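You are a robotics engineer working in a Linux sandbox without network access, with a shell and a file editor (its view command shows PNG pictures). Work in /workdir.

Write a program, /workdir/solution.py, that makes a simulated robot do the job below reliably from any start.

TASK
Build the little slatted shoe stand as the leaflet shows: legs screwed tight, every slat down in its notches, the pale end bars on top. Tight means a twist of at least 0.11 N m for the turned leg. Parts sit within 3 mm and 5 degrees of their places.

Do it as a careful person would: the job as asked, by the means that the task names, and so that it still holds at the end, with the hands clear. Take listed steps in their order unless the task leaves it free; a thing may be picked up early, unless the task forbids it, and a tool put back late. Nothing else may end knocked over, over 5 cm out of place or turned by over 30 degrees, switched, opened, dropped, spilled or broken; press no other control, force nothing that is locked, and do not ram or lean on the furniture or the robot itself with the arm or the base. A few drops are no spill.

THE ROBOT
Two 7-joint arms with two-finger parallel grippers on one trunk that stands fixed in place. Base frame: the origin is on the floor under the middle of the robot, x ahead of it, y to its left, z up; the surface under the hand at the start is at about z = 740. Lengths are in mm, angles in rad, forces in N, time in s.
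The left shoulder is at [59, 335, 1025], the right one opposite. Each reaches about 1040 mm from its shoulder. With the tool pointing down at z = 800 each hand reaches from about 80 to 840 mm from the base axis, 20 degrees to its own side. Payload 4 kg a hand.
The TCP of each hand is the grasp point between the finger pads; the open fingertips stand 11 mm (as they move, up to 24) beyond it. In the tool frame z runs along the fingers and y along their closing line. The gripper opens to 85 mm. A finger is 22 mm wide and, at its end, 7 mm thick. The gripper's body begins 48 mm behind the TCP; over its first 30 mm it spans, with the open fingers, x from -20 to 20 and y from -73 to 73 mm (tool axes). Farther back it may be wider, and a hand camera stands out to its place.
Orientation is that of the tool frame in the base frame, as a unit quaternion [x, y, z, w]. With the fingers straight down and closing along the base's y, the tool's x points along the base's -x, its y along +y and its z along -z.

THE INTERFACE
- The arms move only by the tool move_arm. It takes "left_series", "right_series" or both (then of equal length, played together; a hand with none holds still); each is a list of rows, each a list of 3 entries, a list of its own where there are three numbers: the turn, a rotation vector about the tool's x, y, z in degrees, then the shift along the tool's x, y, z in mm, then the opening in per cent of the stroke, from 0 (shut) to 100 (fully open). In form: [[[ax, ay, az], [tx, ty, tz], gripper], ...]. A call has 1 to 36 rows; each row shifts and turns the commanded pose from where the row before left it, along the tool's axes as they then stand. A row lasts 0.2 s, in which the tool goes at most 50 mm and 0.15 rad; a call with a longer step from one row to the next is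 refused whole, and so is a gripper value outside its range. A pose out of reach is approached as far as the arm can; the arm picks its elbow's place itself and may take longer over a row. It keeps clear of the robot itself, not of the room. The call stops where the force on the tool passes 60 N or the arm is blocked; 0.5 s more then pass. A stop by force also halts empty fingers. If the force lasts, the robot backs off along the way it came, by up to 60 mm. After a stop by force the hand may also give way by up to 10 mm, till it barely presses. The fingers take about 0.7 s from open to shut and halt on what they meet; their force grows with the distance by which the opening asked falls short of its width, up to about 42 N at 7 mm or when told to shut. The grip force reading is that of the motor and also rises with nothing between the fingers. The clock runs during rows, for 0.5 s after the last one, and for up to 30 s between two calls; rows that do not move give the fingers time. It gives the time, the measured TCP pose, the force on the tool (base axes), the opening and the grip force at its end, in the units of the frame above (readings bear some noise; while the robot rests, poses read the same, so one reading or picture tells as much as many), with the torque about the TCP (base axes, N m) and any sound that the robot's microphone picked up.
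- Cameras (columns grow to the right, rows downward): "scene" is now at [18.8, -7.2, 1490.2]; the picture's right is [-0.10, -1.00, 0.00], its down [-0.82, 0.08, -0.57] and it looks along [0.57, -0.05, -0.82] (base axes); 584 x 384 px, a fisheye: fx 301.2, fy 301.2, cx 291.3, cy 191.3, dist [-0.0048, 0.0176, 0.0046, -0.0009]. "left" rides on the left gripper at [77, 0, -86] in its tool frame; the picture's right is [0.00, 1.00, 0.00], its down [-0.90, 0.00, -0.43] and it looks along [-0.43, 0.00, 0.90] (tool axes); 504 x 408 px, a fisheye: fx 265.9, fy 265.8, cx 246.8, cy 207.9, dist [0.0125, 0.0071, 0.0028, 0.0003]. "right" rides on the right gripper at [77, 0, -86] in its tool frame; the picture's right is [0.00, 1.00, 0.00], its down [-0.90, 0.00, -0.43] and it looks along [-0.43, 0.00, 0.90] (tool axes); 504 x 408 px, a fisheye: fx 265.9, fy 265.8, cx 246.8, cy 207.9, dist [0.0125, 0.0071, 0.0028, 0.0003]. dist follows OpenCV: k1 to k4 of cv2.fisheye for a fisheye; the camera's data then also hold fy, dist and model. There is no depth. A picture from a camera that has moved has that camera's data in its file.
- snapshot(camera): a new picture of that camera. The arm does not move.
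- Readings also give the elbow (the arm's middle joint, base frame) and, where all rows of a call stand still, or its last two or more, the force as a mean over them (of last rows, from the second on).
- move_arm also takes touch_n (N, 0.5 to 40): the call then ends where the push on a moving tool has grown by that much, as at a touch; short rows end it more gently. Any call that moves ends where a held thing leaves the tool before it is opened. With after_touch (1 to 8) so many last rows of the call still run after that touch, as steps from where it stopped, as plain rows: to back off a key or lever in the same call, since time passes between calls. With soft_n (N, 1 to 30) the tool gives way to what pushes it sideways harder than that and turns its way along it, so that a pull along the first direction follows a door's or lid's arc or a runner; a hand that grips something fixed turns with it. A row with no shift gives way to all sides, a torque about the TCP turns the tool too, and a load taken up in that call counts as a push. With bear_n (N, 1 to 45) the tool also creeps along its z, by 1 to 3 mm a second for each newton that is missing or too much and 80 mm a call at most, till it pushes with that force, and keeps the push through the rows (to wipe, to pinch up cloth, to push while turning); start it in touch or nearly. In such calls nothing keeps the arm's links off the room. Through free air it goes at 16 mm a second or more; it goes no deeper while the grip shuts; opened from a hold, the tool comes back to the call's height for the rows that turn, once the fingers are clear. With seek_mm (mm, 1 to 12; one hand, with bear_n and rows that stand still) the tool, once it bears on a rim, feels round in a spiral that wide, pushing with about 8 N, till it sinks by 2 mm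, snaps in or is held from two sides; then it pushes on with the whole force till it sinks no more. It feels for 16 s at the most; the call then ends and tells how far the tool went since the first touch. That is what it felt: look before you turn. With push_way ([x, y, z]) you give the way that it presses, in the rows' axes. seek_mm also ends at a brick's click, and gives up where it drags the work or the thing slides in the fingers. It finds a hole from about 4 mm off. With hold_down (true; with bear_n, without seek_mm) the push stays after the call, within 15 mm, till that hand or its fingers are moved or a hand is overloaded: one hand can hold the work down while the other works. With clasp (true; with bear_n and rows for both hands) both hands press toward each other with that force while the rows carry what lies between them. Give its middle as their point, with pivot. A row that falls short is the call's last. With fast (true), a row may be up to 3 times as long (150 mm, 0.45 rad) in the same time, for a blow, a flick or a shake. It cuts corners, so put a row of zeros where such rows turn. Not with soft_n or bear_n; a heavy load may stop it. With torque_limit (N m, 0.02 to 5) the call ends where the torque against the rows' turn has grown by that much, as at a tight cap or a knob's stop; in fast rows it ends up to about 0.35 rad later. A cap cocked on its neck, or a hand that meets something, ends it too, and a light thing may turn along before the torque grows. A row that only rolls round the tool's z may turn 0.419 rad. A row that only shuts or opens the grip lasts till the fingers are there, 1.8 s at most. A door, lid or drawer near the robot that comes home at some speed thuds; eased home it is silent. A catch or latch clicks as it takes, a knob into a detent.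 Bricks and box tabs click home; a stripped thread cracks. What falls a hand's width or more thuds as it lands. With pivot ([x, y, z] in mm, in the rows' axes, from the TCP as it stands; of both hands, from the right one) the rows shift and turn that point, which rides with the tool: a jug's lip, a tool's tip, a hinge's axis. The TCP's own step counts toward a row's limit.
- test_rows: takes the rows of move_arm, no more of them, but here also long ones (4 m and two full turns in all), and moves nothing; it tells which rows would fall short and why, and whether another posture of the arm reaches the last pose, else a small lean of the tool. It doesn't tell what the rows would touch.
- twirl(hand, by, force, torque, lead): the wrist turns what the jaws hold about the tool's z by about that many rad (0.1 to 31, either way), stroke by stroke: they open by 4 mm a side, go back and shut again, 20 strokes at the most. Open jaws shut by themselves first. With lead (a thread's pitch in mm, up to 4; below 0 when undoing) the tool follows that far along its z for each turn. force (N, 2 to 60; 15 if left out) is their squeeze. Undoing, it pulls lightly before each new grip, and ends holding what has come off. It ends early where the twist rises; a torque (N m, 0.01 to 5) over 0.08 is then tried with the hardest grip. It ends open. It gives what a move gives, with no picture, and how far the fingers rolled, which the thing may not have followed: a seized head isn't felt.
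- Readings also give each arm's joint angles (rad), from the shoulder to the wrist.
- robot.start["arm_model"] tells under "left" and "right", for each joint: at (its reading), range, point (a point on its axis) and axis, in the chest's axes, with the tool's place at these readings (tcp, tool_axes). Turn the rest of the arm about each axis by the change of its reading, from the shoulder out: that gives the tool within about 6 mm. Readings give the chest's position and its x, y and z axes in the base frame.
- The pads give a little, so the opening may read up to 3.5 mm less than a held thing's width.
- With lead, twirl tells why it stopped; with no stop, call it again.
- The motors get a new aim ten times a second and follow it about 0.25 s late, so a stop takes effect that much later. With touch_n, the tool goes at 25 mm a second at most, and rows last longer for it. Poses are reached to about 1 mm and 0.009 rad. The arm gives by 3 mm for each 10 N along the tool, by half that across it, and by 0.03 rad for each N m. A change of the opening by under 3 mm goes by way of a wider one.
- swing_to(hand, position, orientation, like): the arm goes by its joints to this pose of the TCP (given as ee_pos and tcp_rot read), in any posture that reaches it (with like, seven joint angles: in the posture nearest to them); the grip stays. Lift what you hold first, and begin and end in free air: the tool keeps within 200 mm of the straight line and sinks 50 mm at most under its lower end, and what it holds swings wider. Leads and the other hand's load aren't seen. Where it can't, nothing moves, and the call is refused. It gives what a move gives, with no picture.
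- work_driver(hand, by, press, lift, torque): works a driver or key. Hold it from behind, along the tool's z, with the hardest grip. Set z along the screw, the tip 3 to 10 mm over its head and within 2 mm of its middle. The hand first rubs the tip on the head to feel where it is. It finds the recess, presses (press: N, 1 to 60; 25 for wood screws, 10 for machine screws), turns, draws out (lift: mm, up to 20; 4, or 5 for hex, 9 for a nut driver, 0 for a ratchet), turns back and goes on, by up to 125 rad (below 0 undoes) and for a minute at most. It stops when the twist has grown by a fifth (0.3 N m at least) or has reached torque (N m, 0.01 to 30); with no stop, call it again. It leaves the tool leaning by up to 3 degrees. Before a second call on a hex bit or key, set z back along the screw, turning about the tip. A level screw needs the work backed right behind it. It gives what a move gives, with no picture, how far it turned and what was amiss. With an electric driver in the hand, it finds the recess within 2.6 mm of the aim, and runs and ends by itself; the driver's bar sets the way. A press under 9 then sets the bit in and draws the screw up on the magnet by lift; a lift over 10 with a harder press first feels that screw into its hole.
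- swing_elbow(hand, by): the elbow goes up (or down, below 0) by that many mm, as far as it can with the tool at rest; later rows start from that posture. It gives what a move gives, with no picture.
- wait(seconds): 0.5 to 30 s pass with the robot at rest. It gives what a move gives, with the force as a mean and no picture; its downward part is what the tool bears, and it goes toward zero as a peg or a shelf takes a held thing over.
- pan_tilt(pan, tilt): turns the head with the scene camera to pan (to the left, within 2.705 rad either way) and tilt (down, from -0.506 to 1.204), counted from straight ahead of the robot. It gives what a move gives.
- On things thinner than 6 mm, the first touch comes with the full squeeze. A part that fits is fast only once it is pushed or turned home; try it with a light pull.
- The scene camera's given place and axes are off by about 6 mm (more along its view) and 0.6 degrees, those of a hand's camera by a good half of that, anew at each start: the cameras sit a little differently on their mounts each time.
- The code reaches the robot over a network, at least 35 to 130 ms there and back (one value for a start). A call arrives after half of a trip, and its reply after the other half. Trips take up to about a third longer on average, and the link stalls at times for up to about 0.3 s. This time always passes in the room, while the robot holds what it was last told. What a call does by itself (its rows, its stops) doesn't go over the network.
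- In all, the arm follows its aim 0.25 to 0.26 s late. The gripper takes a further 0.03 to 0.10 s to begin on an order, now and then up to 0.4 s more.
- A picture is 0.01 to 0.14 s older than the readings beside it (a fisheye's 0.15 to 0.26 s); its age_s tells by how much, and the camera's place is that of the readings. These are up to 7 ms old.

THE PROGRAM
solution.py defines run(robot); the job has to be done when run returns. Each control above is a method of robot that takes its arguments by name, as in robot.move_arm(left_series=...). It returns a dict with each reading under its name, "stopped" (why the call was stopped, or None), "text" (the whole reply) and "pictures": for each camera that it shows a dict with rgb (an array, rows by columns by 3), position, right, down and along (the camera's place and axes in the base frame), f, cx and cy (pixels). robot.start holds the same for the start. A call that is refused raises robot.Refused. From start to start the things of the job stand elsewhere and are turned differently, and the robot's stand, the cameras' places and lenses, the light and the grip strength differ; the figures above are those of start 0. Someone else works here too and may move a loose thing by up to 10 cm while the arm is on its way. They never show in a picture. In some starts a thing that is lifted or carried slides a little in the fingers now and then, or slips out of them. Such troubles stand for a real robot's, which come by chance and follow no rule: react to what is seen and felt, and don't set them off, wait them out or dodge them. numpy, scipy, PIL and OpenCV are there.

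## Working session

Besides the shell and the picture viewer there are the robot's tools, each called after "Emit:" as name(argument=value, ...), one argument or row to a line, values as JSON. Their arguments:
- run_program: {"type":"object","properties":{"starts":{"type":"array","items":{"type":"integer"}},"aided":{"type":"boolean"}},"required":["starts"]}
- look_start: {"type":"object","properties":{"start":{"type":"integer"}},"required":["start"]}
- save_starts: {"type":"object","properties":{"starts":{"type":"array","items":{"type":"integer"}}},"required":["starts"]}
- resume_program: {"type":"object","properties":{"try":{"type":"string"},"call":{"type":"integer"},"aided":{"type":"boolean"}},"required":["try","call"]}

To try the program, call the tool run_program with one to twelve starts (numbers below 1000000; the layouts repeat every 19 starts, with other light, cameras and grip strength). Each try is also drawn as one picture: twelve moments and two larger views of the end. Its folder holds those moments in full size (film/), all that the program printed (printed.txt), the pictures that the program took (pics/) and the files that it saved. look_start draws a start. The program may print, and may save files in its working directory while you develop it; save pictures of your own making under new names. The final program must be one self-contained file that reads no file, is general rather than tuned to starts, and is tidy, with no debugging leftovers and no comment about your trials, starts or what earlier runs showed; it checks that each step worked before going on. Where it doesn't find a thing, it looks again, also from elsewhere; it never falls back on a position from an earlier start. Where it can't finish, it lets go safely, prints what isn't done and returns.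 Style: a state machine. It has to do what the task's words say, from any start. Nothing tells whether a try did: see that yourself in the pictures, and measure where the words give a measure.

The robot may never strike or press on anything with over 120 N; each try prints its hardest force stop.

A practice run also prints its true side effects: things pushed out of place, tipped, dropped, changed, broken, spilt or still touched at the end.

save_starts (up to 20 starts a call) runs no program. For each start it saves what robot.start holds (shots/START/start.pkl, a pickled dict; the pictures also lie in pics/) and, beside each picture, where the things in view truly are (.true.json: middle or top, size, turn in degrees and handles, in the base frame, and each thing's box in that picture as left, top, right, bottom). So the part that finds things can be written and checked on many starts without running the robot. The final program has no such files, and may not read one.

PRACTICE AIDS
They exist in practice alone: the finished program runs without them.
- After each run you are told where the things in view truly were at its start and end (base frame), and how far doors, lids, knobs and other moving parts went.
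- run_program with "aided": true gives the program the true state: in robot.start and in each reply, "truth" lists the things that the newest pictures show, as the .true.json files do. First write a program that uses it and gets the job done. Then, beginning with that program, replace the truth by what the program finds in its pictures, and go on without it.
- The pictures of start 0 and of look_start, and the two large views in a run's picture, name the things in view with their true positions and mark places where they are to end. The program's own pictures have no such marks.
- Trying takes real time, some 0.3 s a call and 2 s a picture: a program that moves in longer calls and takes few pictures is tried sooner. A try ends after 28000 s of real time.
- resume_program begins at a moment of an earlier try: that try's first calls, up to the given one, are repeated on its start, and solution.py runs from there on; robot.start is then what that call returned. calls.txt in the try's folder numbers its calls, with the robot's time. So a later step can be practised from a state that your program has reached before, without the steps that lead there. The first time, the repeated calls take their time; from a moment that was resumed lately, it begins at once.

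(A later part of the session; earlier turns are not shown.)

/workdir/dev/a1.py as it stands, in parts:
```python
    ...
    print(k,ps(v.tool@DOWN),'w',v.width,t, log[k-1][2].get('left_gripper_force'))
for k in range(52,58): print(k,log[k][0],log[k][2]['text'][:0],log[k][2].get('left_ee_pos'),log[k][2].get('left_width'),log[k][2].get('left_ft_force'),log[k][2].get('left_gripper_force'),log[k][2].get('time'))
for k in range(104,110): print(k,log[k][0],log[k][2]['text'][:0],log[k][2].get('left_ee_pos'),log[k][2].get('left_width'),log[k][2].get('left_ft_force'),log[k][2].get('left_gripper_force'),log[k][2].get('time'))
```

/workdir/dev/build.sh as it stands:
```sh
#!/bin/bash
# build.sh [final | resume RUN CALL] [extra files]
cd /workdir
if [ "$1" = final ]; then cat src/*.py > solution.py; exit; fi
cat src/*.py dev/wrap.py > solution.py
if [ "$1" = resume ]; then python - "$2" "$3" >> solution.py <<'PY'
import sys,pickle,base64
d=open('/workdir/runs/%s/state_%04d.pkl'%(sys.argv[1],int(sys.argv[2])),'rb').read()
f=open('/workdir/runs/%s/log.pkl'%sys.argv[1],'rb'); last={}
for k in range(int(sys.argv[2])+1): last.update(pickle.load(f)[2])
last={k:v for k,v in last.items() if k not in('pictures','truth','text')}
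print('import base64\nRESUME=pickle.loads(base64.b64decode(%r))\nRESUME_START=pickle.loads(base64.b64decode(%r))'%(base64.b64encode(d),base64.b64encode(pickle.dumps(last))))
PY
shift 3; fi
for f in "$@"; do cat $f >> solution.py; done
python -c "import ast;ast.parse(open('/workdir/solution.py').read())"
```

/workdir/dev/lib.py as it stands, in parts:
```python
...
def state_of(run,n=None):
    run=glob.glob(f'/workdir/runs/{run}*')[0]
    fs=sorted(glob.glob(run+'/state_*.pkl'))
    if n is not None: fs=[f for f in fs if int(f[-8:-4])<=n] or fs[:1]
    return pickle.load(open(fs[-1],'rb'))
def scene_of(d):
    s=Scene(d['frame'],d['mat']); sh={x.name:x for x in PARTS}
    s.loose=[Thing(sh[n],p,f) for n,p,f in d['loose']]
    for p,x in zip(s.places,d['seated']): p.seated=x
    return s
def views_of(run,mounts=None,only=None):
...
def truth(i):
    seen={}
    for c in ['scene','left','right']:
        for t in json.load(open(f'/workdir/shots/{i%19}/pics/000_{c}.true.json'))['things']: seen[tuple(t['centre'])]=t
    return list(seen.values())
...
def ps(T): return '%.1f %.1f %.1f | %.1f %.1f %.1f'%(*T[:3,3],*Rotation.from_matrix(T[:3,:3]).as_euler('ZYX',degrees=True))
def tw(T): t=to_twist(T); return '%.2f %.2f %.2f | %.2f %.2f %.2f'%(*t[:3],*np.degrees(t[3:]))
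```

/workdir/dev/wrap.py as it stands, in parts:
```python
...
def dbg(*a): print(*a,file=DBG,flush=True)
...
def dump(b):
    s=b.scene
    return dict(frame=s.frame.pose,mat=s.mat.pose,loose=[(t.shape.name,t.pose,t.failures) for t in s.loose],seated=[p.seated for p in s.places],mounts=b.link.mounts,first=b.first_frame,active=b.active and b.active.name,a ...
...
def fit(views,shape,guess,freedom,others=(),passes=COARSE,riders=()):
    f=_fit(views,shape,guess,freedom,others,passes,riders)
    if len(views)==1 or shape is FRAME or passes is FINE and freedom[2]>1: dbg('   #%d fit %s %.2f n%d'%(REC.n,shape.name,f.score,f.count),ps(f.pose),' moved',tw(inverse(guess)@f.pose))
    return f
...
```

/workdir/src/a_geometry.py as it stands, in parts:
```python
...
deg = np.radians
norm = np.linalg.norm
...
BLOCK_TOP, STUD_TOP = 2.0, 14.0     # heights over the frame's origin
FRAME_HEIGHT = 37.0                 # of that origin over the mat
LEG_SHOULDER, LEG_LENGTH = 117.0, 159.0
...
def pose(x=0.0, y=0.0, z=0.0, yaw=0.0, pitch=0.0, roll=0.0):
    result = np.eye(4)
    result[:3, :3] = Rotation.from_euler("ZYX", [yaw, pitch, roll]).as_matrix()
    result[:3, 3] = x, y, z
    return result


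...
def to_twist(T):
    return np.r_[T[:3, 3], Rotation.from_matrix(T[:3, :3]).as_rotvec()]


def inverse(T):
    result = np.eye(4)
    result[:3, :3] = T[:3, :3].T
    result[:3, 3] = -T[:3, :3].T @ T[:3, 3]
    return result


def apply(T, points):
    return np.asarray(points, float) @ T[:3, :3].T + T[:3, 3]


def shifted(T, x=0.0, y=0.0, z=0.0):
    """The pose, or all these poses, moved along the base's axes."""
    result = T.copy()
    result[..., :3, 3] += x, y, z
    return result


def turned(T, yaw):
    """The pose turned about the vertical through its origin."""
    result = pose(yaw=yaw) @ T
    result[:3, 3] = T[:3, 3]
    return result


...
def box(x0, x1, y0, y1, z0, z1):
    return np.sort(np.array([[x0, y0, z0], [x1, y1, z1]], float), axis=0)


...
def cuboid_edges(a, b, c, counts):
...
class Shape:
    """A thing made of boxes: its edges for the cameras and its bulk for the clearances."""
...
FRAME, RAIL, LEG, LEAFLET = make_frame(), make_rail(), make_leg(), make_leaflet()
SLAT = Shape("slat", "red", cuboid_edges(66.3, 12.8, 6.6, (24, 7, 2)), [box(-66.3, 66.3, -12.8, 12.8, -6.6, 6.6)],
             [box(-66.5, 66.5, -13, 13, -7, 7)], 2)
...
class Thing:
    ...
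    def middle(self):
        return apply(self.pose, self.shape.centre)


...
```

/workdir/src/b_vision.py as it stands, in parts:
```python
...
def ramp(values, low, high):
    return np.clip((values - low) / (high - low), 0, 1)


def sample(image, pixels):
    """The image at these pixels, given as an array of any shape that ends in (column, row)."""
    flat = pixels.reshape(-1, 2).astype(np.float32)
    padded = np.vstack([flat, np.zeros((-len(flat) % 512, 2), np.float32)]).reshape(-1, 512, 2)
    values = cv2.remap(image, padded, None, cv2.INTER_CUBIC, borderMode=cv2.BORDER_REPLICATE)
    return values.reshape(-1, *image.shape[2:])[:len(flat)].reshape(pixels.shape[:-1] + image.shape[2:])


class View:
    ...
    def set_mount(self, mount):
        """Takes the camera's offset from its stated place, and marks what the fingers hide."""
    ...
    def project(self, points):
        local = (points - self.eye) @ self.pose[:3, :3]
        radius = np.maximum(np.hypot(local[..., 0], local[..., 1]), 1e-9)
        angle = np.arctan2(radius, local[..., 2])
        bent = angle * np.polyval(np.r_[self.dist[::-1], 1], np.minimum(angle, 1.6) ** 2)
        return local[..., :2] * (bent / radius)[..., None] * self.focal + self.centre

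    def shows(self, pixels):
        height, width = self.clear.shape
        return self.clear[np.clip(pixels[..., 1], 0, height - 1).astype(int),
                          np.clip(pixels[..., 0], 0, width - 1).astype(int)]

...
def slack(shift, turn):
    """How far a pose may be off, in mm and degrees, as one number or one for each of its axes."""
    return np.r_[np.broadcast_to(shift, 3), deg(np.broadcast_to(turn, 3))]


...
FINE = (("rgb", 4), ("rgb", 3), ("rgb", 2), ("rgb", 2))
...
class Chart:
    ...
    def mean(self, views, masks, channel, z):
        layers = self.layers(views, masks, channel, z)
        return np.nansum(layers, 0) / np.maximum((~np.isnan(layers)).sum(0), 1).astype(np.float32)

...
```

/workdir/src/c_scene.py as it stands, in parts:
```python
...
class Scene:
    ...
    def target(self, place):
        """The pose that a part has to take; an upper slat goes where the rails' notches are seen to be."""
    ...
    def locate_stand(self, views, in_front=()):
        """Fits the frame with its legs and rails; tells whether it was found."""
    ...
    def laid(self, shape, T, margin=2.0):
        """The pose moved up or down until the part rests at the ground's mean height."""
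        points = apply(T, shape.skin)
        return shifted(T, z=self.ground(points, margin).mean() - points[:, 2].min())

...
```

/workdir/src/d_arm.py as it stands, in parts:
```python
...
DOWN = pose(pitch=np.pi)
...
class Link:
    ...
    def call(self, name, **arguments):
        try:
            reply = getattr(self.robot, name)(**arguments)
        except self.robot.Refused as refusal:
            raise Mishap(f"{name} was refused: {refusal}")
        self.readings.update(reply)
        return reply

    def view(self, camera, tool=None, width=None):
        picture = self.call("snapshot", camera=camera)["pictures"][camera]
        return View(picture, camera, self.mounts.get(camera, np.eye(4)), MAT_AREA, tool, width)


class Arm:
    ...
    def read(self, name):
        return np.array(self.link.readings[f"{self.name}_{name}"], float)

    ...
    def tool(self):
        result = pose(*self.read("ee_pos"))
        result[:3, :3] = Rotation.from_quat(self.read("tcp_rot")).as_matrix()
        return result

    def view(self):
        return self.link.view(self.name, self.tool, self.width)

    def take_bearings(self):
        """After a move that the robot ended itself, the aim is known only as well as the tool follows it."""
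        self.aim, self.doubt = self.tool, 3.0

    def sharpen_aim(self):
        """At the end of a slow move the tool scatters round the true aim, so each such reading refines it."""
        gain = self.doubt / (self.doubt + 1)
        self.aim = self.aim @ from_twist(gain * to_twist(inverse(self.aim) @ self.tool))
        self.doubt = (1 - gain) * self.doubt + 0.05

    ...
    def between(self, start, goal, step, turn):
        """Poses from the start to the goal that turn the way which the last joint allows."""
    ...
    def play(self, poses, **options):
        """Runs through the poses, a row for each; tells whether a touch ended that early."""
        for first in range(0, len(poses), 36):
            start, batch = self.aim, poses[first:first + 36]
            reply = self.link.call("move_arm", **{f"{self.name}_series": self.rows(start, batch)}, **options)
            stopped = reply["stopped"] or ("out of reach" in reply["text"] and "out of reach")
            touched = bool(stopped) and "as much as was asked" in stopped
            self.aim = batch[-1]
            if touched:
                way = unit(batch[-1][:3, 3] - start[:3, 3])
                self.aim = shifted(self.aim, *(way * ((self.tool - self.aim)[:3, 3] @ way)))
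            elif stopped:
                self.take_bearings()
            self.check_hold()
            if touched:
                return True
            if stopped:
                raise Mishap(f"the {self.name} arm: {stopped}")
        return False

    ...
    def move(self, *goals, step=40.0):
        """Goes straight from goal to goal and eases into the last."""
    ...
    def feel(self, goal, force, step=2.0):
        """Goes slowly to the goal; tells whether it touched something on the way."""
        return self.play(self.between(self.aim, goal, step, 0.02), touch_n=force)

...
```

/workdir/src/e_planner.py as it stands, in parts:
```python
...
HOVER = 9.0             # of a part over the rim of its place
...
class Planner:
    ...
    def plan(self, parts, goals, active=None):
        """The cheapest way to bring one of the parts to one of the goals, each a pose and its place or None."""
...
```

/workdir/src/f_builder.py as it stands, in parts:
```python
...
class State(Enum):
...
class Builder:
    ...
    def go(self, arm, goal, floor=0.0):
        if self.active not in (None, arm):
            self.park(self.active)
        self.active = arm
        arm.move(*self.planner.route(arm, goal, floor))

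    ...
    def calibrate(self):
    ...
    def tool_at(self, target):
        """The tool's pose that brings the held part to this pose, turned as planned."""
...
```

View /workdir/view/m.png

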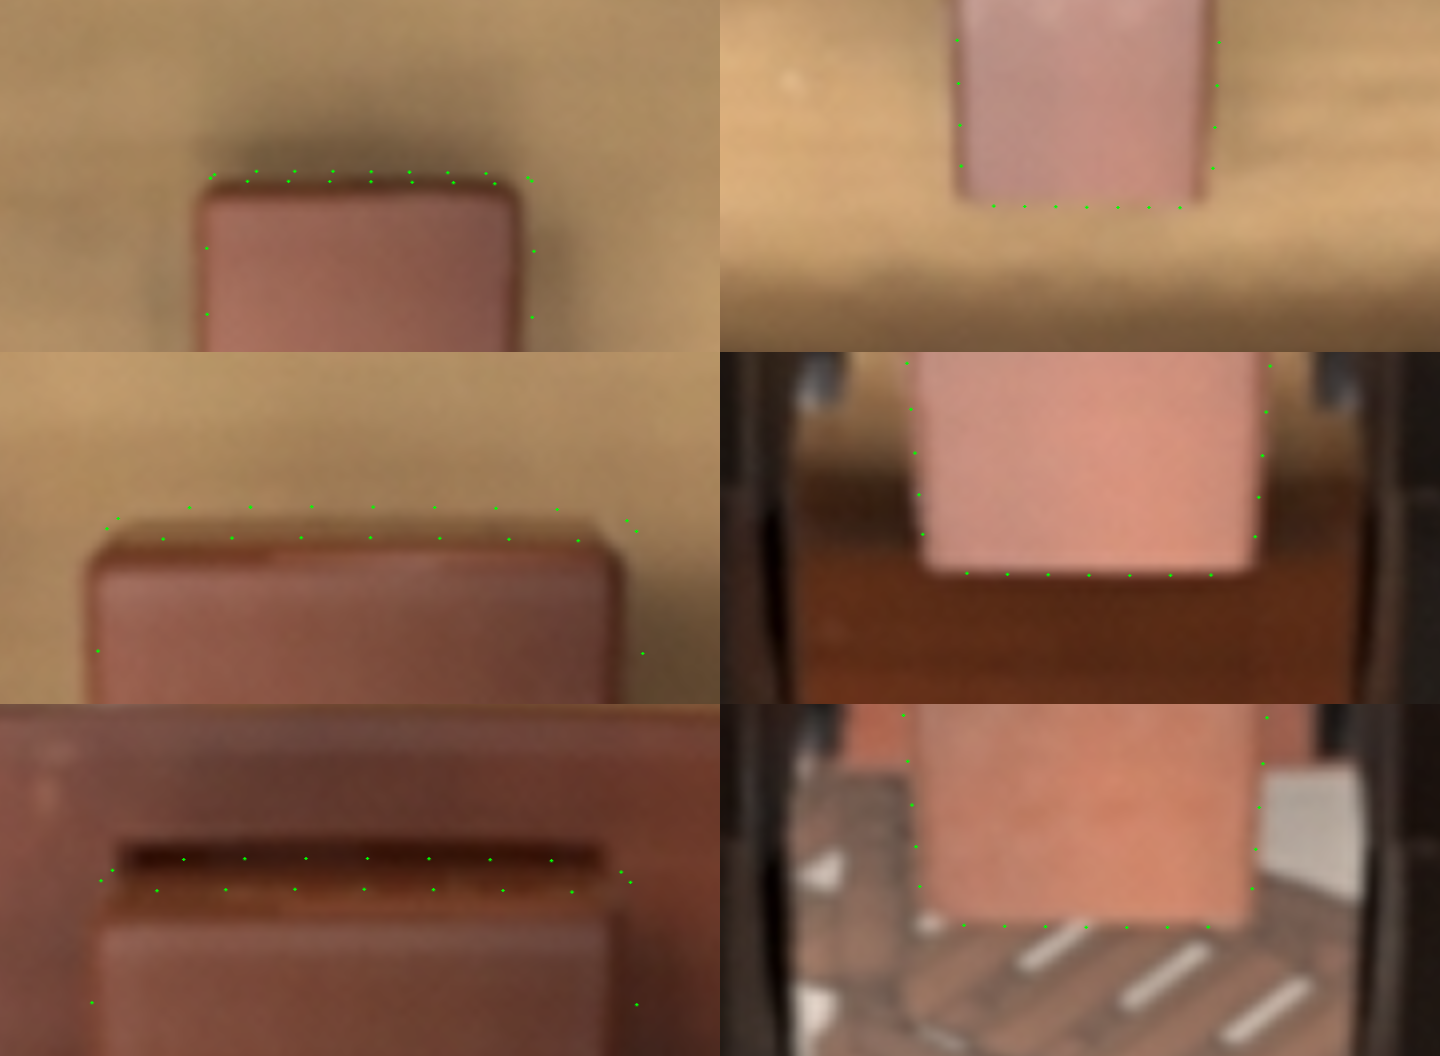

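```bash
cd /workdir/dev; cat > a3.py <<'EOF'
from lib import *
d=state_of('007',49)
V,log=views_of('007',None,range(5,116))
p=log[51][2]['pictures']['left']; print({k:v for k,v in p.items() if k!='rgb'}); print(log[50][2]['left_tcp_rot'],log[50][2]['left_ee_pos'])
for k in (51,57,59,64,69): print(k,tw(inverse(V[k].tool)@V[k].stated))
C=[v for k,v in V.items() if k<50]
for z in (786,787,788):
    F=d['frame'].copy(); F[2,3]=z
    near=[v for v in C if norm(v.eye[:2]-F[:2,3])<330]
    for v in V.values(): v.set_mount(np.eye(4))
    F,m=calibrate(near,F,())
    for v in V.values(): v.set_mount(m[v.camera])
    print(z,ps(F),{k:tw(x) for k,x in m.items()},np.mean([fit([v],FRAME,F,slack(.1,.01),passes=FINE[-1:]).score for v in near]))
    for k,g in ((51,pose(388,38,756)),(103,pose(388,170,756))):
        f=fit([V[k]],SLAT,g,slack(3,(0.01,0.01,2))); print('  ',k,ps(f.pose),'%.2f'%f.score)
    for k in (57,59,64):
        g=V[k].tool@DOWN@pose(0,0,-20.3)
        f=fit([V[k]],SLAT,g,slack(3,(0.01,0.01,2)),passes=FINE); print('  ',k,ps(inverse(V[k].tool@DOWN)@f.pose),'%.2f'%f.score)
EOF
OMP_NUM_THREADS=1 python a3.py
```

```text
{'position': array([313.3,  37. , 931.3]), 'right': array([-0.,  1., -0.]), 'down': array([0.9 , 0.  , 0.43]), 'along': array([ 0.43,  0.  , -0.9 ]), 'f': 265.9, 'cx': 246.8, 'cy': 207.9, 'fy': 265.8, 'dist': array([0.01, 0.01, 0.  , 0.  ]), 'model': 'fisheye', 'age_s': 0.262}
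[-0.002, 1.0, -0.001, -0.001] [389.5, 37.4, 845.8]
51 76.37 -0.27 -85.35 | -20.10 -20.07 88.40
57 76.40 -0.43 -85.20 | -20.04 -20.05 88.32
59 76.36 -0.22 -85.21 | -20.06 -20.02 88.36
64 76.67 -0.60 -85.11 | -20.09 -20.05 88.30
69 76.55 -0.40 -85.47 | -19.94 -20.12 88.33
786 567.2 -17.3 786.0 | 90.1 0.0 -0.0 {'left': '1.48 -2.03 -1.32 | -0.10 0.15 -0.30', 'right': '0.78 -0.45 10.00 | -0.30 0.00 0.22'} 0.8360245005660636
   51 389.0 37.9 752.6 | -0.5 -0.0 -0.0 0.75
   103 389.1 168.5 754.3 | -0.1 -0.0 0.0 0.85
   57 0.6 -0.4 -21.0 | 0.4 0.0 0.0 0.83
   59 0.1 -0.3 -21.0 | -0.0 -0.0 0.0 0.67
   64 -0.6 -0.6 -20.8 | -0.1 -0.0 -0.0 0.68
787 567.2 -17.4 787.0 | 90.1 0.0 -0.0 {'left': '1.49 -1.57 -2.13 | -0.10 0.16 -0.30', 'right': '0.74 0.04 9.21 | -0.30 0.01 0.21'} 0.839881503538609
   51 389.0 37.8 753.1 | -0.6 -0.0 -0.0 0.78
   103 389.1 168.5 755.0 | -0.1 -0.0 0.0 0.84
   57 0.6 -0.4 -20.1 | 0.4 0.0 0.0 0.83
   59 -0.0 -0.3 -19.9 | -0.0 -0.0 0.0 0.64
   64 -0.6 -0.6 -19.8 | -0.1 -0.0 -0.0 0.66
788 567.1 -17.4 788.0 | 90.1 0.0 -0.0 {'left': '1.50 -1.19 -3.02 | -0.11 0.15 -0.29', 'right': '0.75 0.55 8.47 | -0.30 0.00 0.21'} 0.8400984323427694
   51 389.1 37.8 752.4 | -0.6 0.0 -0.0 0.79
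   103 389.2 168.6 755.2 | -0.1 -0.0 0.0 0.79
   57 0.6 -0.4 -19.1 | 0.4 -0.0 0.0 0.81
   59 -0.1 -0.3 -19.0 | -0.1 -0.0 0.0 0.64
   64 -0.6 -0.6 -18.9 | -0.1 -0.0 -0.0 0.65
```

```bash
cd /workdir/dev; cat > a4.py <<'EOF'
from lib import *
d=state_of('007',49)
V,log=views_of('007',None,range(5,116))
C=[v for k,v in V.items() if k<50]
F=d['frame'].copy(); F[2,3]=787
near=[v for v in C if norm(v.eye[:2]-F[:2,3])<330]
F,m=calibrate(near,F,())
for v in V.values(): v.set_mount(m[v.camera])
pickle.dump((F,m),open('cal007.pkl','wb'))
np.set_printoptions(precision=5); print(log[51][2]['pictures']['left']['down'],log[51][2]['pictures']['left']['position'])
for k,v in V.items():
    f=fit([v],FRAME,F,slack((3,3,0.01),(0.01,0.01,1)),passes=FINE)
    if f.count>100: print(k,v.camera,ps(v.tool@DOWN),'  ',tw(inverse(F)@f.pose),'%.2f'%f.score,f.count,log[k][2]['pictures'][v.camera]['age_s'])
sc=scene_of(d)
for k in (51,103):
  print(k)
  for t in sc.loose:
    if t.shape is SLAT and norm(t.middle[:2]-V[k].tool[:2,3])<160:
        f=fit([V[k]],SLAT,sc.laid(SLAT,t.pose),slack((3,3,0.01),(0.01,0.01,2)),passes=FINE); print('  ',ps(t.pose),'  ',ps(f.pose),'%.2f'%f.score,[x['centre'] for x in V[k].truth if norm(np.array(x['centre'])-t.middle)<9])
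EOF
OMP_NUM_THREADS=1 python a4.py
```

```text
[0.9026 0.0037 0.4305] [313.3  37.  931.3]
6 right 404.6 -421.1 1001.1 | 160.0 -0.2 0.2    0.32 0.69 -0.00 | 0.00 -0.00 0.00 0.89 154 0.223
8 right 584.5 -501.2 1000.8 | 179.9 -0.3 -0.1    -1.12 -0.14 -0.00 | -0.00 -0.00 -0.21 0.95 125 0.238
14 right 589.5 -191.1 998.6 | -0.5 0.1 -0.2    -0.54 -0.05 0.00 | 0.00 -0.00 0.08 0.92 449 0.232
16 right 424.8 -191.2 1000.6 | -0.5 0.1 -0.2    0.78 -0.01 -0.00 | 0.00 -0.00 -0.03 0.82 434 0.229
18 right 505.4 -81.2 944.6 | -0.1 -30.0 -0.2    -0.28 -0.02 -0.00 | -0.00 -0.00 -0.02 0.87 590 0.245
20 right 555.1 -129.8 964.2 | -0.1 -0.1 -30.1    -0.34 0.04 -0.00 | 0.00 -0.00 0.01 0.87 330 0.228
22 right 576.0 -41.4 859.7 | -0.0 0.1 -0.1    0.10 -0.21 0.00 | -0.00 -0.00 0.00 0.93 492 0.217
24 right 556.5 -60.2 944.3 | -90.1 0.2 -0.0    0.54 -0.49 -0.00 | 0.00 -0.00 -0.07 0.88 361 0.22
26 right 535.2 -61.2 944.5 | 180.0 0.0 -0.1    0.27 -0.12 -0.00 | 0.00 0.00 -0.01 0.94 507 0.24
29 left 405.1 379.5 999.6 | -160.1 0.1 -0.1    0.65 -0.55 -0.00 | -0.00 0.00 -0.19 0.64 222 0.261
31 left 585.2 457.9 1000.1 | 180.0 -0.0 0.2    0.12 -0.68 -0.00 | -0.00 0.00 0.17 0.66 189 0.236
35 left 635.4 279.9 1000.6 | 90.0 0.1 0.2    -0.20 -0.87 -0.00 | -0.00 0.00 0.29 0.85 125 0.259
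37 left 588.9 149.7 1000.1 | 0.1 -0.1 -0.1    0.01 -0.42 -0.00 | 0.00 -0.00 0.07 0.84 462 0.239
39 left 425.8 148.5 998.7 | -0.3 0.1 -0.1    0.10 0.13 -0.00 | 0.00 -0.00 0.05 0.78 439 0.237
41 left 505.5 39.6 945.3 | 0.2 -30.0 -0.2    -0.25 0.69 -0.00 | 0.00 0.00 0.03 0.81 591 0.256
43 left 554.7 90.1 965.1 | -0.3 0.1 30.1    -0.59 0.08 -0.00 | 0.00 0.00 0.03 0.73 298 0.255
45 left 574.7 -0.8 859.4 | -0.1 -0.1 0.2    0.14 -0.05 0.00 | -0.00 -0.00 0.04 0.83 483 0.255
47 left 554.6 20.2 943.4 | 90.0 -0.1 0.1    -0.07 0.33 -0.00 | -0.00 -0.00 -0.05 0.79 361 0.26
49 left 535.3 20.2 944.3 | 179.5 -0.0 -0.1    0.04 0.30 -0.00 | 0.00 0.00 -0.08 0.92 464 0.231
51 left 389.5 37.4 845.8 | 0.2 0.1 -0.1    0.22 0.22 0.00 | 0.00 -0.00 -0.11 0.88 112 0.262
59 left 566.1 33.6 823.4 | 0.1 -0.2 -0.1    0.60 0.04 0.00 | 0.00 -0.00 0.06 0.76 337 0.244
64 left 565.2 32.8 823.9 | 0.6 -0.2 -0.1    0.25 0.30 -0.00 | 0.00 0.00 -0.01 0.77 337 0.233
69 left 576.0 33.6 821.8 | 0.9 4.2 -0.1    0.74 -0.62 0.00 | 0.00 -0.00 0.19 0.69 302 0.232
74 left 578.6 34.3 820.3 | 0.9 8.5 0.3    0.27 -0.15 -0.00 | 0.00 0.00 0.08 0.77 294 0.238
79 left 577.0 33.1 820.0 | 0.5 12.4 0.6    0.11 -0.20 -0.00 | 0.00 0.00 0.09 0.75 287 0.231
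84 left 566.7 34.5 820.3 | 0.5 11.9 0.6    0.09 -0.34 -0.00 | -0.00 0.00 0.09 0.75 258 0.244
89 left 566.1 32.3 819.9 | 0.5 13.7 0.6    0.20 -0.32 -0.00 | -0.00 0.00 0.14 0.77 252 0.245
94 left 572.2 34.3 820.2 | 0.2 12.4 0.8    0.28 -0.20 -0.00 | -0.00 0.00 0.11 0.74 264 0.24
101 left 569.2 32.3 880.1 | -0.2 14.4 0.8    0.32 -0.11 -0.00 | -0.00 -0.00 0.06 0.78 414 0.258
51
   389.6 -94.3 756.0 | 0.2 -0.0 0.0    389.0 -94.8 756.0 | 0.1 -0.0 0.0 0.91 [[388.0, -94.0, 756.0]]
   367.3 -30.5 756.0 | 23.5 0.0 -0.0    367.3 -30.6 756.0 | 23.4 0.0 -0.0 0.97 [[366.0, -30.0, 756.0]]
   389.7 37.2 756.0 | 0.2 -0.0 0.0    390.5 36.7 756.0 | 0.1 -0.0 0.0 0.86 [[388.0, 38.0, 756.0]]
   389.4 170.5 756.0 | -0.1 0.0 0.0    388.4 169.8 756.0 | 0.2 0.0 0.0 0.96 [[388.0, 170.0, 756.0]]
   345.1 120.6 755.0 | 179.0 0.2 -4.5    345.2 120.8 756.1 | 179.0 0.2 -4.5 0.78 [[344.0, 121.0, 756.0]]
103
   408.6 254.4 756.0 | 4.7 -0.0 -0.0    408.6 254.7 756.0 | 4.8 -0.0 -0.0 0.96 [[407.0, 255.0, 756.0]]
   389.7 37.2 756.0 | 0.2 -0.0 0.0    391.2 36.3 756.0 | 0.4 -0.0 0.0 0.02 []
   389.4 170.5 756.0 | -0.1 0.0 0.0    389.1 170.2 756.0 | 0.2 0.0 0.0 0.88 [[388.0, 170.0, 756.0]]
   345.1 120.6 755.0 | 179.0 0.2 -4.5    345.9 120.3 756.1 | 178.8 0.1 -4.5 0.85 [[344.0, 121.0, 756.0]]
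```

```bash
cd /workdir/dev; sed -i 's/^FRAME_HEIGHT = 37.0 /FRAME_HEIGHT = 38.0 /' ../src/a_geometry.py; cat > a5.py <<'EOF'
from lib import *
import lib
# per-view errors of flat slats against the truth, for variants of the edge model
def load():
    sets=[]
    F,m=pickle.load(open('cal007.pkl','rb')); V,log=views_of('007',m,list(range(5,52))+[103]); sets.append((3,list(V.values())))
    for i in (0,5,8,11,14,15):
        F,m=pickle.load(open(f'cal{i}.pkl','rb')); V,log=views_of(f'006_start{i}',m); V=list(V.values())[1:]
        F[2,3]=787
        near=[v for v in V if norm(v.eye[:2]-F[:2,3])<330]
        for v in V: v.set_mount(np.eye(4))
        F,m=calibrate(near,F,()); pickle.dump((F,m),open(f'cal{i}.pkl','wb'))
        for v in V: v.set_mount(m[v.camera])
        print(i,ps(F))
        sets.append((i,V))
    return sets
if __name__=='__main__': load()
EOF
OMP_NUM_THREADS=1 timeout 500 python a5.py
```

```text
0 616.9 -17.1 787.0 | 90.1 0.0 -0.0
5 565.4 -16.4 786.9 | 89.9 0.0 -0.0
8 665.7 -67.4 787.0 | 90.1 0.0 -0.0
11 516.5 -67.4 787.0 | 90.2 -0.0 -0.0
14 564.8 -67.2 787.0 | 90.0 0.0 -0.0
15 515.1 33.3 787.0 | 89.9 -0.0 0.0
```

```bash
cd /workdir/dev; cat > a6.py <<'EOF'
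from lib import *
import lib
def sets():
    F,m=pickle.load(open('cal007.pkl','rb')); V,log=views_of('007',m,list(range(5,52))+[103]); yield 3,F,list(V.values())
    for i in (0,5,8,11,14,15):
        F,m=pickle.load(open(f'cal{i}.pkl','rb')); V,log=views_of(f'006_start{i}',m); yield i,F,list(V.values())[1:]
def centroid(view, edges, channel, reach):
    if channel!='rgb' or reach>3 or len(edges.pixels)==0: return OLD(view,edges,channel,reach)
    steps = np.arange(-4, 4.01, 0.5)
    tangents = edges.normals[:, ::-1] * (1, -1)
    pixels = edges.pixels[:, None] + steps[:, None] * edges.normals[:, None]
    profile = np.mean([sample(view.maps[channel], pixels + side * tangents[:, None]) for side in (-1.2, 0, 1.2)], 0)
    change = profile[:, 2:] - profile[:, :-2]
    slope = norm(change, axis=-1) / 20 * np.where(edges.crowded & (edges.inward == 0), 0, 1)[:, None]*view.shows(pixels[:,1:-1])
    steps=steps[1:-1]
    g=np.exp(-0.5*(steps/SIG)**2)
    w=np.minimum(slope,CAP)**2*g+1e-9
    return 1.3*(w*steps).sum(1)/w.sum(1), ramp((slope*g).max(1),0.2,0.7)
OLD=lib.find_edges
def slat(a,b,c): return Shape("slat", "red", cuboid_edges(a,b,c, (24, 7, 2)), [box(-a,a,-b,b,-c,c)],[box(-66.5, 66.5, -13, 13, -7, 7)], 2)
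variants={'old':(OLD,SLAT,0,0),'old.5':(OLD,slat(66,12.5,6.5),0,0),'cen':(centroid,slat(66,12.5,6.5),2,1.5),'cen.7':(centroid,slat(65.8,12.3,6.6),2,1.5)}
res={k:[] for k in variants}
for i,F,V in sets():
    T=[t for t in truth(i) if t['name']=='slat' and t['tilt']==0 and t['centre'][2]==756]
    print(i,ps(F),sorted(t['centre'][0] for t in T))
    for t in T:
        G=pose(*t['centre'],deg(t['yaw']+90))
        for v in V:
            dist=norm(v.eye-G[:3,3])
            if dist>330 or not v.shows(v.project(apply(G,[(-66,0,7),(66,0,7),(0,0,7)]))).all(): continue
            if (v.eye-G[:3,3])@G[:3,0]>0: G=G@pose(yaw=np.pi)
            if (v.eye-G[:3,3])@G[:3,1]>0: sy=-1
            else: sy=1
            for name,(fe,sh,SIG,CAP) in variants.items():
                lib.find_edges=fe; out=[]
                for dx in (-1,1):
                    f=fit([v],sh,G@pose(dx,dx),slack((4,4,0.01),(0.01,0.01,2)),[Thing(FRAME,F)],passes=FINE+FINE[-1:]); e=to_twist(inverse(G)@f.pose); out.append(e)
                e=np.mean(out,0)
                if f.score>0.5: res[name].append((i,dist,e[0],sy*e[1],*np.abs(out[0]-out[1])[:2],f.score))
for name,r in res.items():
    r=np.array(r)
    for lo,hi in ((0,260),(260,330)):
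        q=r[(r[:,1]>lo)&(r[:,1]<=hi)]
        print(name,lo,len(q),'mean',q[:,2:].mean(0),'std',q[:,2:4].std(0))
EOF
OMP_NUM_THREADS=1 timeout 550 python a6.py
```

```text
3 567.2 -17.4 787.0 | 90.1 0.0 -0.0 [344.0, 360.0, 366.0, 388.0, 388.0, 388.0, 388.0, 388.0, 388.0, 407.0, 517.0]
0 616.9 -17.1 787.0 | 90.1 0.0 -0.0 [438.0, 438.0, 438.0, 438.0, 438.0, 438.0, 438.0, 438.0, 446.0, 455.0]
5 565.4 -16.4 786.9 | 89.9 0.0 -0.0 [388.0, 388.0, 388.0, 388.0, 388.0, 388.0, 388.0, 388.0, 388.0]
8 665.7 -67.4 787.0 | 90.1 0.0 -0.0 [448.0, 455.0, 488.0, 488.0, 488.0, 488.0, 488.0, 488.0, 493.0, 597.0, 692.0]
11 516.5 -67.4 787.0 | 90.2 -0.0 -0.0 [338.0, 338.0, 338.0, 338.0, 338.0, 338.0, 338.0, 345.0, 363.0, 538.0]
14 564.8 -67.2 787.0 | 90.0 0.0 -0.0 [347.0, 388.0, 388.0, 388.0, 388.0, 388.0, 388.0, 389.0, 487.0, 504.0, 575.0]
15 515.1 33.3 787.0 | 89.9 -0.0 0.0 [298.0, 338.0, 338.0, 338.0, 338.0, 338.0, 342.0, 352.0]
old 0 8 mean [1.01 0.37 0.03 0.42 0.92] std [0.36 0.56]
old 260 39 mean [0.31 0.13 0.03 0.29 0.93] std [0.88 0.91]
old.5 0 8 mean [0.9  0.3  0.02 0.39 0.92] std [0.4  0.56]
old.5 260 39 mean [0.17 0.09 0.1  0.56 0.91] std [0.88 0.91]
cen 0 8 mean [1.22 0.29 0.01 0.   0.9 ] std [0.46 0.57]
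cen 260 39 mean [0.42 0.32 0.05 0.01 0.91] std [1.09 0.94]
cen.7 0 8 mean [1.13 0.18 0.02 0.   0.88] std [0.4  0.59]
cen.7 260 39 mean [0.45 0.31 0.03 0.01 0.89] std [1.1  0.98]
```

```bash
cd /workdir/dev; python - <<'EOF'
import pickle
F,m=pickle.load(open('cal007.pkl','rb'))
p='/workdir/runs/007_start3/state_0049.pkl'
d=pickle.load(open(p,'rb')); d['frame']=F; d['mounts']=m; d['first']=F.copy(); pickle.dump(d,open(p,'wb'))
EOF
cat > x1.py <<'EOF'

def tr(view_reply,p):
    t=min((t for t in view_reply['truth'] if t['name']=='slat'),key=lambda t:norm(np.array(t['centre'])-p)); return t['centre'],t['yaw'],t['foot_top_z']
def measure_held(self,view,passes=FINE):
    arm=self.plan.arm; guess=view.tool@arm.held.pose
    f=fit([view],SLAT,guess,slack((2,.01,.01),.01),(),FINE)
    dbg('   held',ps(inverse(view.tool@DOWN)@f.pose),'truth',tr(self.link.readings,view.tool[:3,3]),'tool',ps(view.tool@DOWN))
    return Thing(SLAT,guess)
Builder.measure_held=measure_held
def insert(self):
    scene, arm, place = self.scene, self.plan.arm, self.plan.place
    arm.held.pose=inverse(DOWN)@pose(-0.2,0,-20.3)
    self.go(arm, shifted(self.tool_at(scene.target(place)), z=place.depth + HOVER))
    def rep(s): dbg('     ',s,'t %.1f'%self.link.readings['time'],(arm.tool-seat)[:3,3],'F',arm.read('ft_force'),'T',arm.read('torque'),'w',arm.width)
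    for how,dx,dy,dyaw in [('none',0,0,0),('seek',2,0,0),('seek',0,2,0),('seek',-2.2,-2,0),('rub',2,0,0),('rub',0,2,0),('rub',-2.2,-2,0),('rub',1.5,1.5,1.2),('seek',1.5,1.5,1.2),('none',0,0,0)]:
        view=arm.view(); part=self.measure_held(view); scene.locate_stand([view],[part])
        seat=self.tool_at(scene.target(place)); aim=turned(shifted(seat,dx,dy),deg(dyaw))
        dbg(how,dx,dy,dyaw)
        arm.move(shifted(aim, z=place.depth + HOVER), step=5.0)
        arm.play(arm.between(arm.aim, shifted(aim, z=place.depth + 3), 1.0, 0.1)); rep('above')
        arm.sharpen_aim()
        arm.feel(shifted(aim, z=-3), 3.0,1.5); rep('touch')
        z=[[0,0,0],[0,0,0],0]
        if how=='seek':
            r=self.link.call('move_arm',**{arm.name+'_series':[z]*3},bear_n=6,seek_mm=3); arm.take_bearings(); rep('seek')
        if how=='rub':
            for ax in (1,0):
                rows=[z]+[[[0,0,0],(np.eye(3)[ax]*s).tolist(),0] for s in [.7]*4+[-.7]*8+[.7]*4]
                r=self.link.call('move_arm',**{arm.name+'_series':rows},bear_n=4); arm.take_bearings(); rep('rub')
        view=arm.view(); self.measure_held(view)
        arm.move(shifted(arm.aim,z=8),shifted(seat, z=place.depth + HOVER), step=5.0)
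    return State.FINISH
Builder.insert=insert
Builder.finish=lambda s:None
EOF
cd ..; dev/build.sh resume 007_start3 49 dev/x1.py
```

```text
(no output)
```

Emit:
resume_program(
  try="007_start3",
  call=49,
  aided=true,
)

```text
start 3: the program ran to its end; ended at 266 s after 81 calls; force stops 0; side effects: st slat5 is still touched; picture: runs/008_start3/film.png
truly, at the start (base frame, mm): notched rail middle [491.0, -369.0, 760.0], turned 0.0 degrees; pale end bar middle [571.0, -242.0, 755.0], turned 0.0 degrees; notched rail middle [507.0, -428.0, 760.0], turned -4.0 degrees; pale end bar middle [520.0, -530.0, 746.0], turned -11.0 degrees; slat middle [517.0, 346.0, 756.0], turned 94.0 degrees; slat middle [360.0, 338.0, 756.0], turned -77.0 degrees; slat middle [407.0, 255.0, 756.0], turned -85.0 degrees; slat middle [388.0, 170.0, 756.0], turned -90.0 degrees; slat middle [344.0, 121.0, 756.0], turned 89.0 degrees; slat middle [388.0, 38.0, 756.0], turned -90.0 degrees; slat middle [366.0, -30.0, 756.0], turned -67.0 degrees; slat middle [388.0, -94.0, 756.0], turned -90.0 degrees; slat middle [388.0, -160.0, 756.0], turned -90.0 degrees; slat middle [388.0, -226.0, 756.0], turned -90.0 degrees; slat middle [388.0, -292.0, 756.0], turned -90.0 degrees; turned leg middle [652.0, 367.0, 828.0], turned 178.0 degrees
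truly, at the end (base frame, mm): notched rail middle [491.0, -369.0, 760.0], turned 0.0 degrees; pale end bar middle [571.0, -242.0, 755.0], turned 0.0 degrees; notched rail middle [507.0, -428.0, 760.0], turned -4.0 degrees; pale end bar middle [520.0, -530.0, 746.0], turned -11.0 degrees; slat middle [517.0, 346.0, 756.0], turned 94.0 degrees; slat middle [360.0, 338.0, 756.0], turned -77.0 degrees; slat middle [407.0, 255.0, 756.0], turned -85.0 degrees; slat middle [388.0, 170.0, 756.0], turned -90.0 degrees; slat middle [344.0, 121.0, 756.0], turned 89.0 degrees; slat middle [575.0, 34.0, 804.0], turned -89.0 degrees; slat middle [366.0, -30.0, 756.0], turned -67.0 degrees; slat middle [388.0, -94.0, 756.0], turned -90.0 degrees; slat middle [388.0, -160.0, 756.0], turned -90.0 degrees; slat middle [388.0, -226.0, 756.0], turned -90.0 degrees; slat middle [388.0, -292.0, 756.0], turned -90.0 degrees; turned leg middle [652.0, 367.0, 828.0], turned 178.0 degrees
```

```bash
cd /workdir; grep -v "fit slat" runs/008_start3/debug.txt | cut -c1-330
```

```text
== #0 t=88 real=0 choose 
== #0 t=88 real=1 look left slat -> lower slat 4 part 389.7 37.2 756.0 | 0.2 -0.0 0.0 grasp -0.0 0.0 20.0 | 0.0 -0.0 0.0 open 48
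== #2 t=96 real=6 grasp 
   #5 feel False tool-goal [-0.52  0.25  0.9 ] rot [ 0.11 -0.   -0.04] F [ 0.1 -0.7 -0.2] T [-0.02  0.    0.01] z 776.9 stretch 448 q7 98/129
   held -0.3 -0.0 -21.2 | -0.0 0.0 0.1 truth ([387.0, 38.0, 786.0], -90.0, [779.0, 793.0]) tool 389.7 38.3 807.0 | -0.3 -0.1 -0.1
   held -1.3 -0.0 -20.3 | 0.0 0.0 0.0 truth ([565.0, 32.0, 803.0], -90.0, [796.0, 810.0]) tool 567.6 32.2 823.9 | 0.2 -0.0 0.1
   #10 fit frame 0.84 n331 567.2 -16.9 787.0 | 90.2 0.0 -0.0  moved 0.45 -0.08 -0.00 | 0.00 0.00 0.06
none 0 0 0
      above t 112.0 [0.28 0.43 8.53] F [ 0.  -0.5 -0.5] T [-0.02 -0.01  0.  ] w 25.9
   #13 feel True tool-goal [ 0.38 -0.37  7.43] rot [0.01 0.07 0.05] F [0.7 0.9 0.4] T [ 0.    0.05 -0.02] z 813.7 stretch 601 q7 123/139
      touch t 113.6 [ 0.38 -0.37  4.43] F [0.7 0.9 0.4] T [ 0.    0.05 -0.02] w 25.9
   held -0.5 -0.0 -20.3 | 0.0 0.0 0.0 truth ([565.0, 33.0, 793.0], -90.0, [785.0, 800.0]) tool 567.7 32.7 813.7 | 0.1 0.1 0.0
   held -1.1 -0.0 -20.3 | 0.0 0.0 0.0 truth ([565.0, 33.0, 803.0], -90.0, [795.0, 810.0]) tool 567.4 32.8 823.8 | 0.2 -0.0 -0.0
   #16 fit frame 0.81 n334 567.2 -16.9 787.0 | 90.2 0.0 -0.0  moved 0.02 0.06 0.00 | -0.00 0.00 0.06
seek 2 0 0
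      above t 119.0 [ 0.59 -0.99  7.63] F [ 0.  -0.3 -0.6] T [ 0.03  0.01 -0.02] w 25.9
   #19 feel True tool-goal [-0.21 -0.19  3.93] rot [ 0.01 -0.04  0.11] F [-1.3  0.   0.1] T [-0.03  0.01 -0.04] z 810.2 stretch 600 q7 123/139
      touch t 121.0 [ 1.79 -0.19  0.93] F [-1.3  0.   0.1] T [-0.03  0.01 -0.04] w 25.9
   #20 move_arm the left tool went since the first touch: [3.0, 1.7, -0.4]
      seek t 138.2 [4.89 1.41 0.33] F [-3.1  0.6  5.8] T [-0.01  0.02 -0.28] w 25.9
   held -0.7 -0.0 -20.3 | 0.0 0.0 0.0 truth ([570.0, 34.0, 789.0], -89.0, [782.0, 796.0]) tool 572.1 34.5 809.6 | 0.7 -0.1 -0.0
   held -0.5 -0.0 -20.3 | 0.0 0.0 0.0 truth ([565.0, 34.0, 800.0], -90.0, [792.0, 807.0]) tool 567.6 33.6 820.7 | -0.3 0.5 -0.0
   #23 fit frame 0.82 n288 570.0 -15.7 787.0 | 90.0 0.0 -0.0  moved 1.18 -2.78 -0.00 | 0.00 0.00 -0.21
seek 0 2 0
      above t 143.8 [1.03 2.32 5.23] F [0.5 0.9 0.7] T [-0.01 -0.05 -0.05] w 25.9
   #26 feel True tool-goal [0.93 0.22 8.13] rot [0.01 0.3  0.47] F [-0.3 -0.3  0.2] T [-0.01  0.04  0.  ] z 814.4 stretch 603 q7 125/140
      touch t 144.9 [0.93 2.22 5.13] F [-0.3 -0.3  0.2] T [-0.01  0.04  0.  ] w 25.9
   #27 move_arm the left tool went since the first touch: [3.2, -0.2, -4.8]
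      seek t 162.1 [4.13 1.62 0.03] F [-0.8  2.1  7.1] T [-0.02  0.07  0.13] w 25.9
   held -0.7 -0.0 -20.3 | 0.0 0.0 0.0 truth ([572.0, 36.0, 789.0], -90.0, [782.0, 796.0]) tool 574.3 35.9 809.3 | -0.3 -0.2 0.2
   held -0.6 -0.0 -20.3 | 0.0 0.0 0.0 truth ([567.0, 32.0, 800.0], -89.0, [793.0, 808.0]) tool 569.8 32.4 820.7 | 0.6 0.3 -0.2
   #30 fit frame 0.88 n290 572.0 -14.7 787.0 | 90.1 0.0 -0.0  moved 1.07 -2.03 -0.00 | 0.00 0.00 0.09
seek -2.2 -2 0
      above t 167.7 [-2.72 -3.84  5.73] F [-0.9 -0.5  0. ] T [-0.02  0.    0.03] w 25.9
   #33 feel True tool-goal [-0.22 -1.64  8.53] rot [ 0.24  0.19 -0.47] F [-0.4  0.3  1.1] T [-0.04 -0.08  0.04] z 814.8 stretch 603 q7 124/139
      touch t 169.0 [-2.42 -3.64  5.53] F [-0.4  0.3  1.1] T [-0.04 -0.08  0.04] w 25.9
   #34 move_arm the left tool went since the first touch: [3.4, 2.4, -2.9]
      seek t 186.2 [ 0.68 -1.44  2.13] F [-0.5 -0.3  6.6] T [-0.05  0.07  0.15] w 25.9
   held 0.4 -0.0 -20.3 | -0.0 0.0 0.0 truth ([570.0, 34.0, 791.0], -91.0, [782.0, 801.0]) tool 572.8 33.9 811.4 | -0.7 0.0 0.0
   held 0.3 0.0 -20.3 | -0.0 0.0 -0.0 truth ([569.0, 36.0, 799.0], -90.0, [790.0, 809.0]) tool 571.7 35.6 819.5 | 0.5 -0.0 -0.0
   #37 fit frame 0.84 n268 574.9 -17.0 787.0 | 90.1 0.0 -0.0  moved -2.39 -2.93 0.00 | 0.00 -0.00 -0.01
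rub 2 0 0
      above t 191.8 [1.34 0.44 3.63] F [ 0.  -0.3  0.2] T [ 0.02 -0.01  0.01] w 25.9
   #40 feel True tool-goal [-0.76  0.44  5.23] rot [ 0.01 -0.04 -0.37] F [-0.6 -0.2  0.8] T [ 0.   -0.05  0.05] z 811.5 stretch 607 q7 125/139
      touch t 193.1 [1.24 0.44 2.23] F [-0.6 -0.2  0.8] T [ 0.   -0.05  0.05] w 25.9
      rub t 197.1 [ 2.14 -0.96  1.63] F [ 1.4 -1.4  3.4] T [-0.01 -0.27 -0.03] w 25.9
      rub t 201.1 [ 2.34 -0.76  1.73] F [ 1.2 -1.3  3.5] T [-0.05 -0.2  -0.11] w 25.9
   held -1.1 -0.0 -20.3 | 0.0 0.0 0.0 truth ([575.0, 32.0, 791.0], -89.0, [782.0, 800.0]) tool 577.4 32.2 811.0 | 0.6 -0.3 -0.2
   held 0.2 -0.0 -20.3 | -0.0 -0.0 0.0 truth ([572.0, 34.0, 801.0], -90.0, [791.0, 811.0]) tool 574.4 33.9 820.8 | 0.5 0.3 0.3
   #45 fit frame 0.83 n302 575.5 -17.8 787.0 | 90.2 0.0 -0.0  moved -0.79 -0.62 -0.00 | 0.00 0.00 0.13
rub 0 2 0
      above t 206.5 [-1.07  2.42  7.33] F [-1.  -0.9  2.4] T [ 0.04 -0.11  0.01] w 25.9
   #48 feel True tool-goal [-1.17  0.22  9.93] rot [-0.33 -0.04 -0.35] F [-0.5  0.   0.8] T [ 0.04 -0.03  0.03] z 816.2 stretch 606 q7 125/139
      touch t 207.8 [-1.17  2.22  6.93] F [-0.5  0.   0.8] T [ 0.04 -0.03  0.03] w 25.9
      rub t 211.8 [-0.97  0.42  2.33] F [ 0.6 -1.9  5.2] T [-0.08 -0.09 -0.04] w 25.9
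      rub t 215.8 [-0.07  1.42  2.03] F [ 2.3 -1.4  3.4] T [-0.04 -0.21 -0.06] w 25.9
   held 0.2 -0.0 -20.3 | -0.0 -0.0 0.0 truth ([573.0, 34.0, 791.0], -90.0, [782.0, 800.0]) tool 575.5 33.6 811.3 | 0.1 0.0 -0.0
   held 0.4 0.0 -20.3 | -0.0 -0.0 0.0 truth ([571.0, 33.0, 801.0], -90.0, [791.0, 811.0]) tool 573.9 33.2 821.2 | 0.1 0.5 0.0
   #53 fit frame 0.82 n315 575.1 -17.2 787.0 | 90.4 0.0 -0.0  moved 0.62 0.48 -0.00 | 0.00 0.00 0.14
rub -2.2 -2 0
      above t 221.2 [-2.66 -0.89  6.43] F [ 0.   0.4 -0.1] T [-0.04  0.    0.  ] w 25.9
   #56 feel True tool-goal [-0.26  1.11  5.33] rot [-0.1   0.3   0.01] F [ 0.4  0.6 -0.2] T [ 0.   -0.06  0.06] z 811.6 stretch 606 q7 125/139
      touch t 222.7 [-2.46 -0.89  2.33] F [ 0.4  0.6 -0.2] T [ 0.   -0.06  0.06] w 25.9
      rub t 226.7 [-4.16 -2.99  2.33] F [0.3 0.3 4.5] T [-0.01 -0.06  0.05] w 25.9
      rub t 230.8 [-4.06 -2.79  2.33] F [0.2 0.6 3.7] T [-0.03 -0.03  0.06] w 25.9
   held 0.3 -0.0 -20.3 | -0.0 -0.0 0.0 truth ([569.0, 30.0, 792.0], -90.0, [782.0, 801.0]) tool 570.9 30.0 811.6 | 0.2 0.5 0.0
   held 0.2 -0.0 -20.3 | -0.0 -0.0 0.0 truth ([573.0, 33.0, 801.0], -90.0, [792.0, 810.0]) tool 575.3 33.4 821.1 | 0.2 -0.0 -0.0
   #61 fit frame 0.85 n319 575.2 -20.1 787.0 | 90.1 0.0 -0.0  moved -2.91 -0.09 -0.00 | 0.00 0.00 -0.25
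rub 1.5 1.5 1.2
      above t 236.4 [2.41 1.22 6.13] F [ 0.7 -0.4  0.1] T [-0.01 -0.11 -0.07] w 25.9
   #64 feel True tool-goal [0.71 0.42 9.33] rot [-0.1  -0.16  0.16] F [-0.3 -1.2  1.7] T [-0.02 -0.16 -0.1 ] z 815.6 stretch 609 q7 125/138
      touch t 237.8 [2.21 1.92 6.33] F [-0.3 -1.2  1.7] T [-0.02 -0.16 -0.1 ] w 25.9
      rub t 241.8 [1.81 2.42 2.23] F [ 0.6 -1.9  1.5] T [-0.06 -0.03 -0.19] w 25.9
      rub t 245.8 [3.31 3.12 1.03] F [ 2.  -1.6  3.2] T [-0.04 -0.24 -0.17] w 25.9
   held 0.8 -0.0 -20.3 | -0.0 -0.0 0.0 truth ([576.0, 33.0, 790.0], -89.0, [782.0, 798.0]) tool 578.6 33.0 810.3 | 1.3 -0.6 -0.0
   held -0.4 -0.0 -20.3 | -0.0 0.0 0.0 truth ([571.0, 31.0, 802.0], -90.0, [792.0, 811.0]) tool 574.0 30.6 821.6 | 0.3 0.6 0.0
   #69 fit frame 0.86 n292 577.0 -16.9 787.0 | 90.9 0.0 -0.0  moved 3.18 -1.80 -0.00 | 0.00 0.00 0.78
seek 1.5 1.5 1.2
      above t 251.7 [-0.4   0.74  6.73] F [-0.9 -0.9 -0.2] T [ 0.    0.   -0.01] w 25.9
   #72 feel True tool-goal [-0.9  -1.06  8.93] rot [-0.22  0.3   0.14] F [ 0.  -1.6  1.5] T [-0.05 -0.08 -0.09] z 815.2 stretch 610 q7 125/138
      touch t 253.1 [0.6  0.44 5.93] F [ 0.  -1.6  1.5] T [-0.05 -0.08 -0.09] w 25.9
   #73 move_arm the left tool went since the first touch: [0.1, 0.5, -6.2] / stopped in row 3 (left hand): it sank and bears again, or is held from two sides; the commanded pose is now the measured one
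      seek t 256.1 [ 0.8   0.54 -0.27] F [-0.3 -1.1  1.9] T [ 0.01  0.14 -0.13] w 25.9
   held -0.1 -0.0 -20.3 | -0.0 0.0 0.0 truth ([575.0, 34.0, 789.0], -89.0, [782.0, 796.0]) tool 577.2 33.6 809.0 | 1.4 -1.1 -0.2
   held -0.8 -0.0 -20.3 | 0.0 0.0 0.0 truth ([574.0, 33.0, 803.0], -89.0, [794.0, 811.0]) tool 577.0 33.0 822.8 | 1.0 -0.0 0.1
   #76 fit frame 0.83 n330 576.6 -16.7 787.0 | 90.9 0.0 -0.0  moved 0.21 0.37 -0.00 | 0.00 0.00 0.02
none 0 0 0
      above t 261.9 [-1.72  0.04  6.73] F [0.  0.6 0.8] T [0.02 0.02 0.01] w 25.9
   #79 feel True tool-goal [0.98 0.54 4.13] rot [-0.1  -0.04 -0.12] F [ 0.9  0.2 -0.5] T [0.01 0.01 0.  ] z 810.4 stretch 607 q7 125/139
      touch t 263.9 [0.98 0.54 1.13] F [ 0.9  0.2 -0.5] T [0.01 0.01 0.  ] w 25.9
   held -0.1 -0.0 -20.3 | -0.0 0.0 0.0 truth ([575.0, 34.0, 791.0], -89.0, [783.0, 799.0]) tool 577.0 33.8 810.4 | 1.0 -0.0 0.1
end real=248 cpu=5
```

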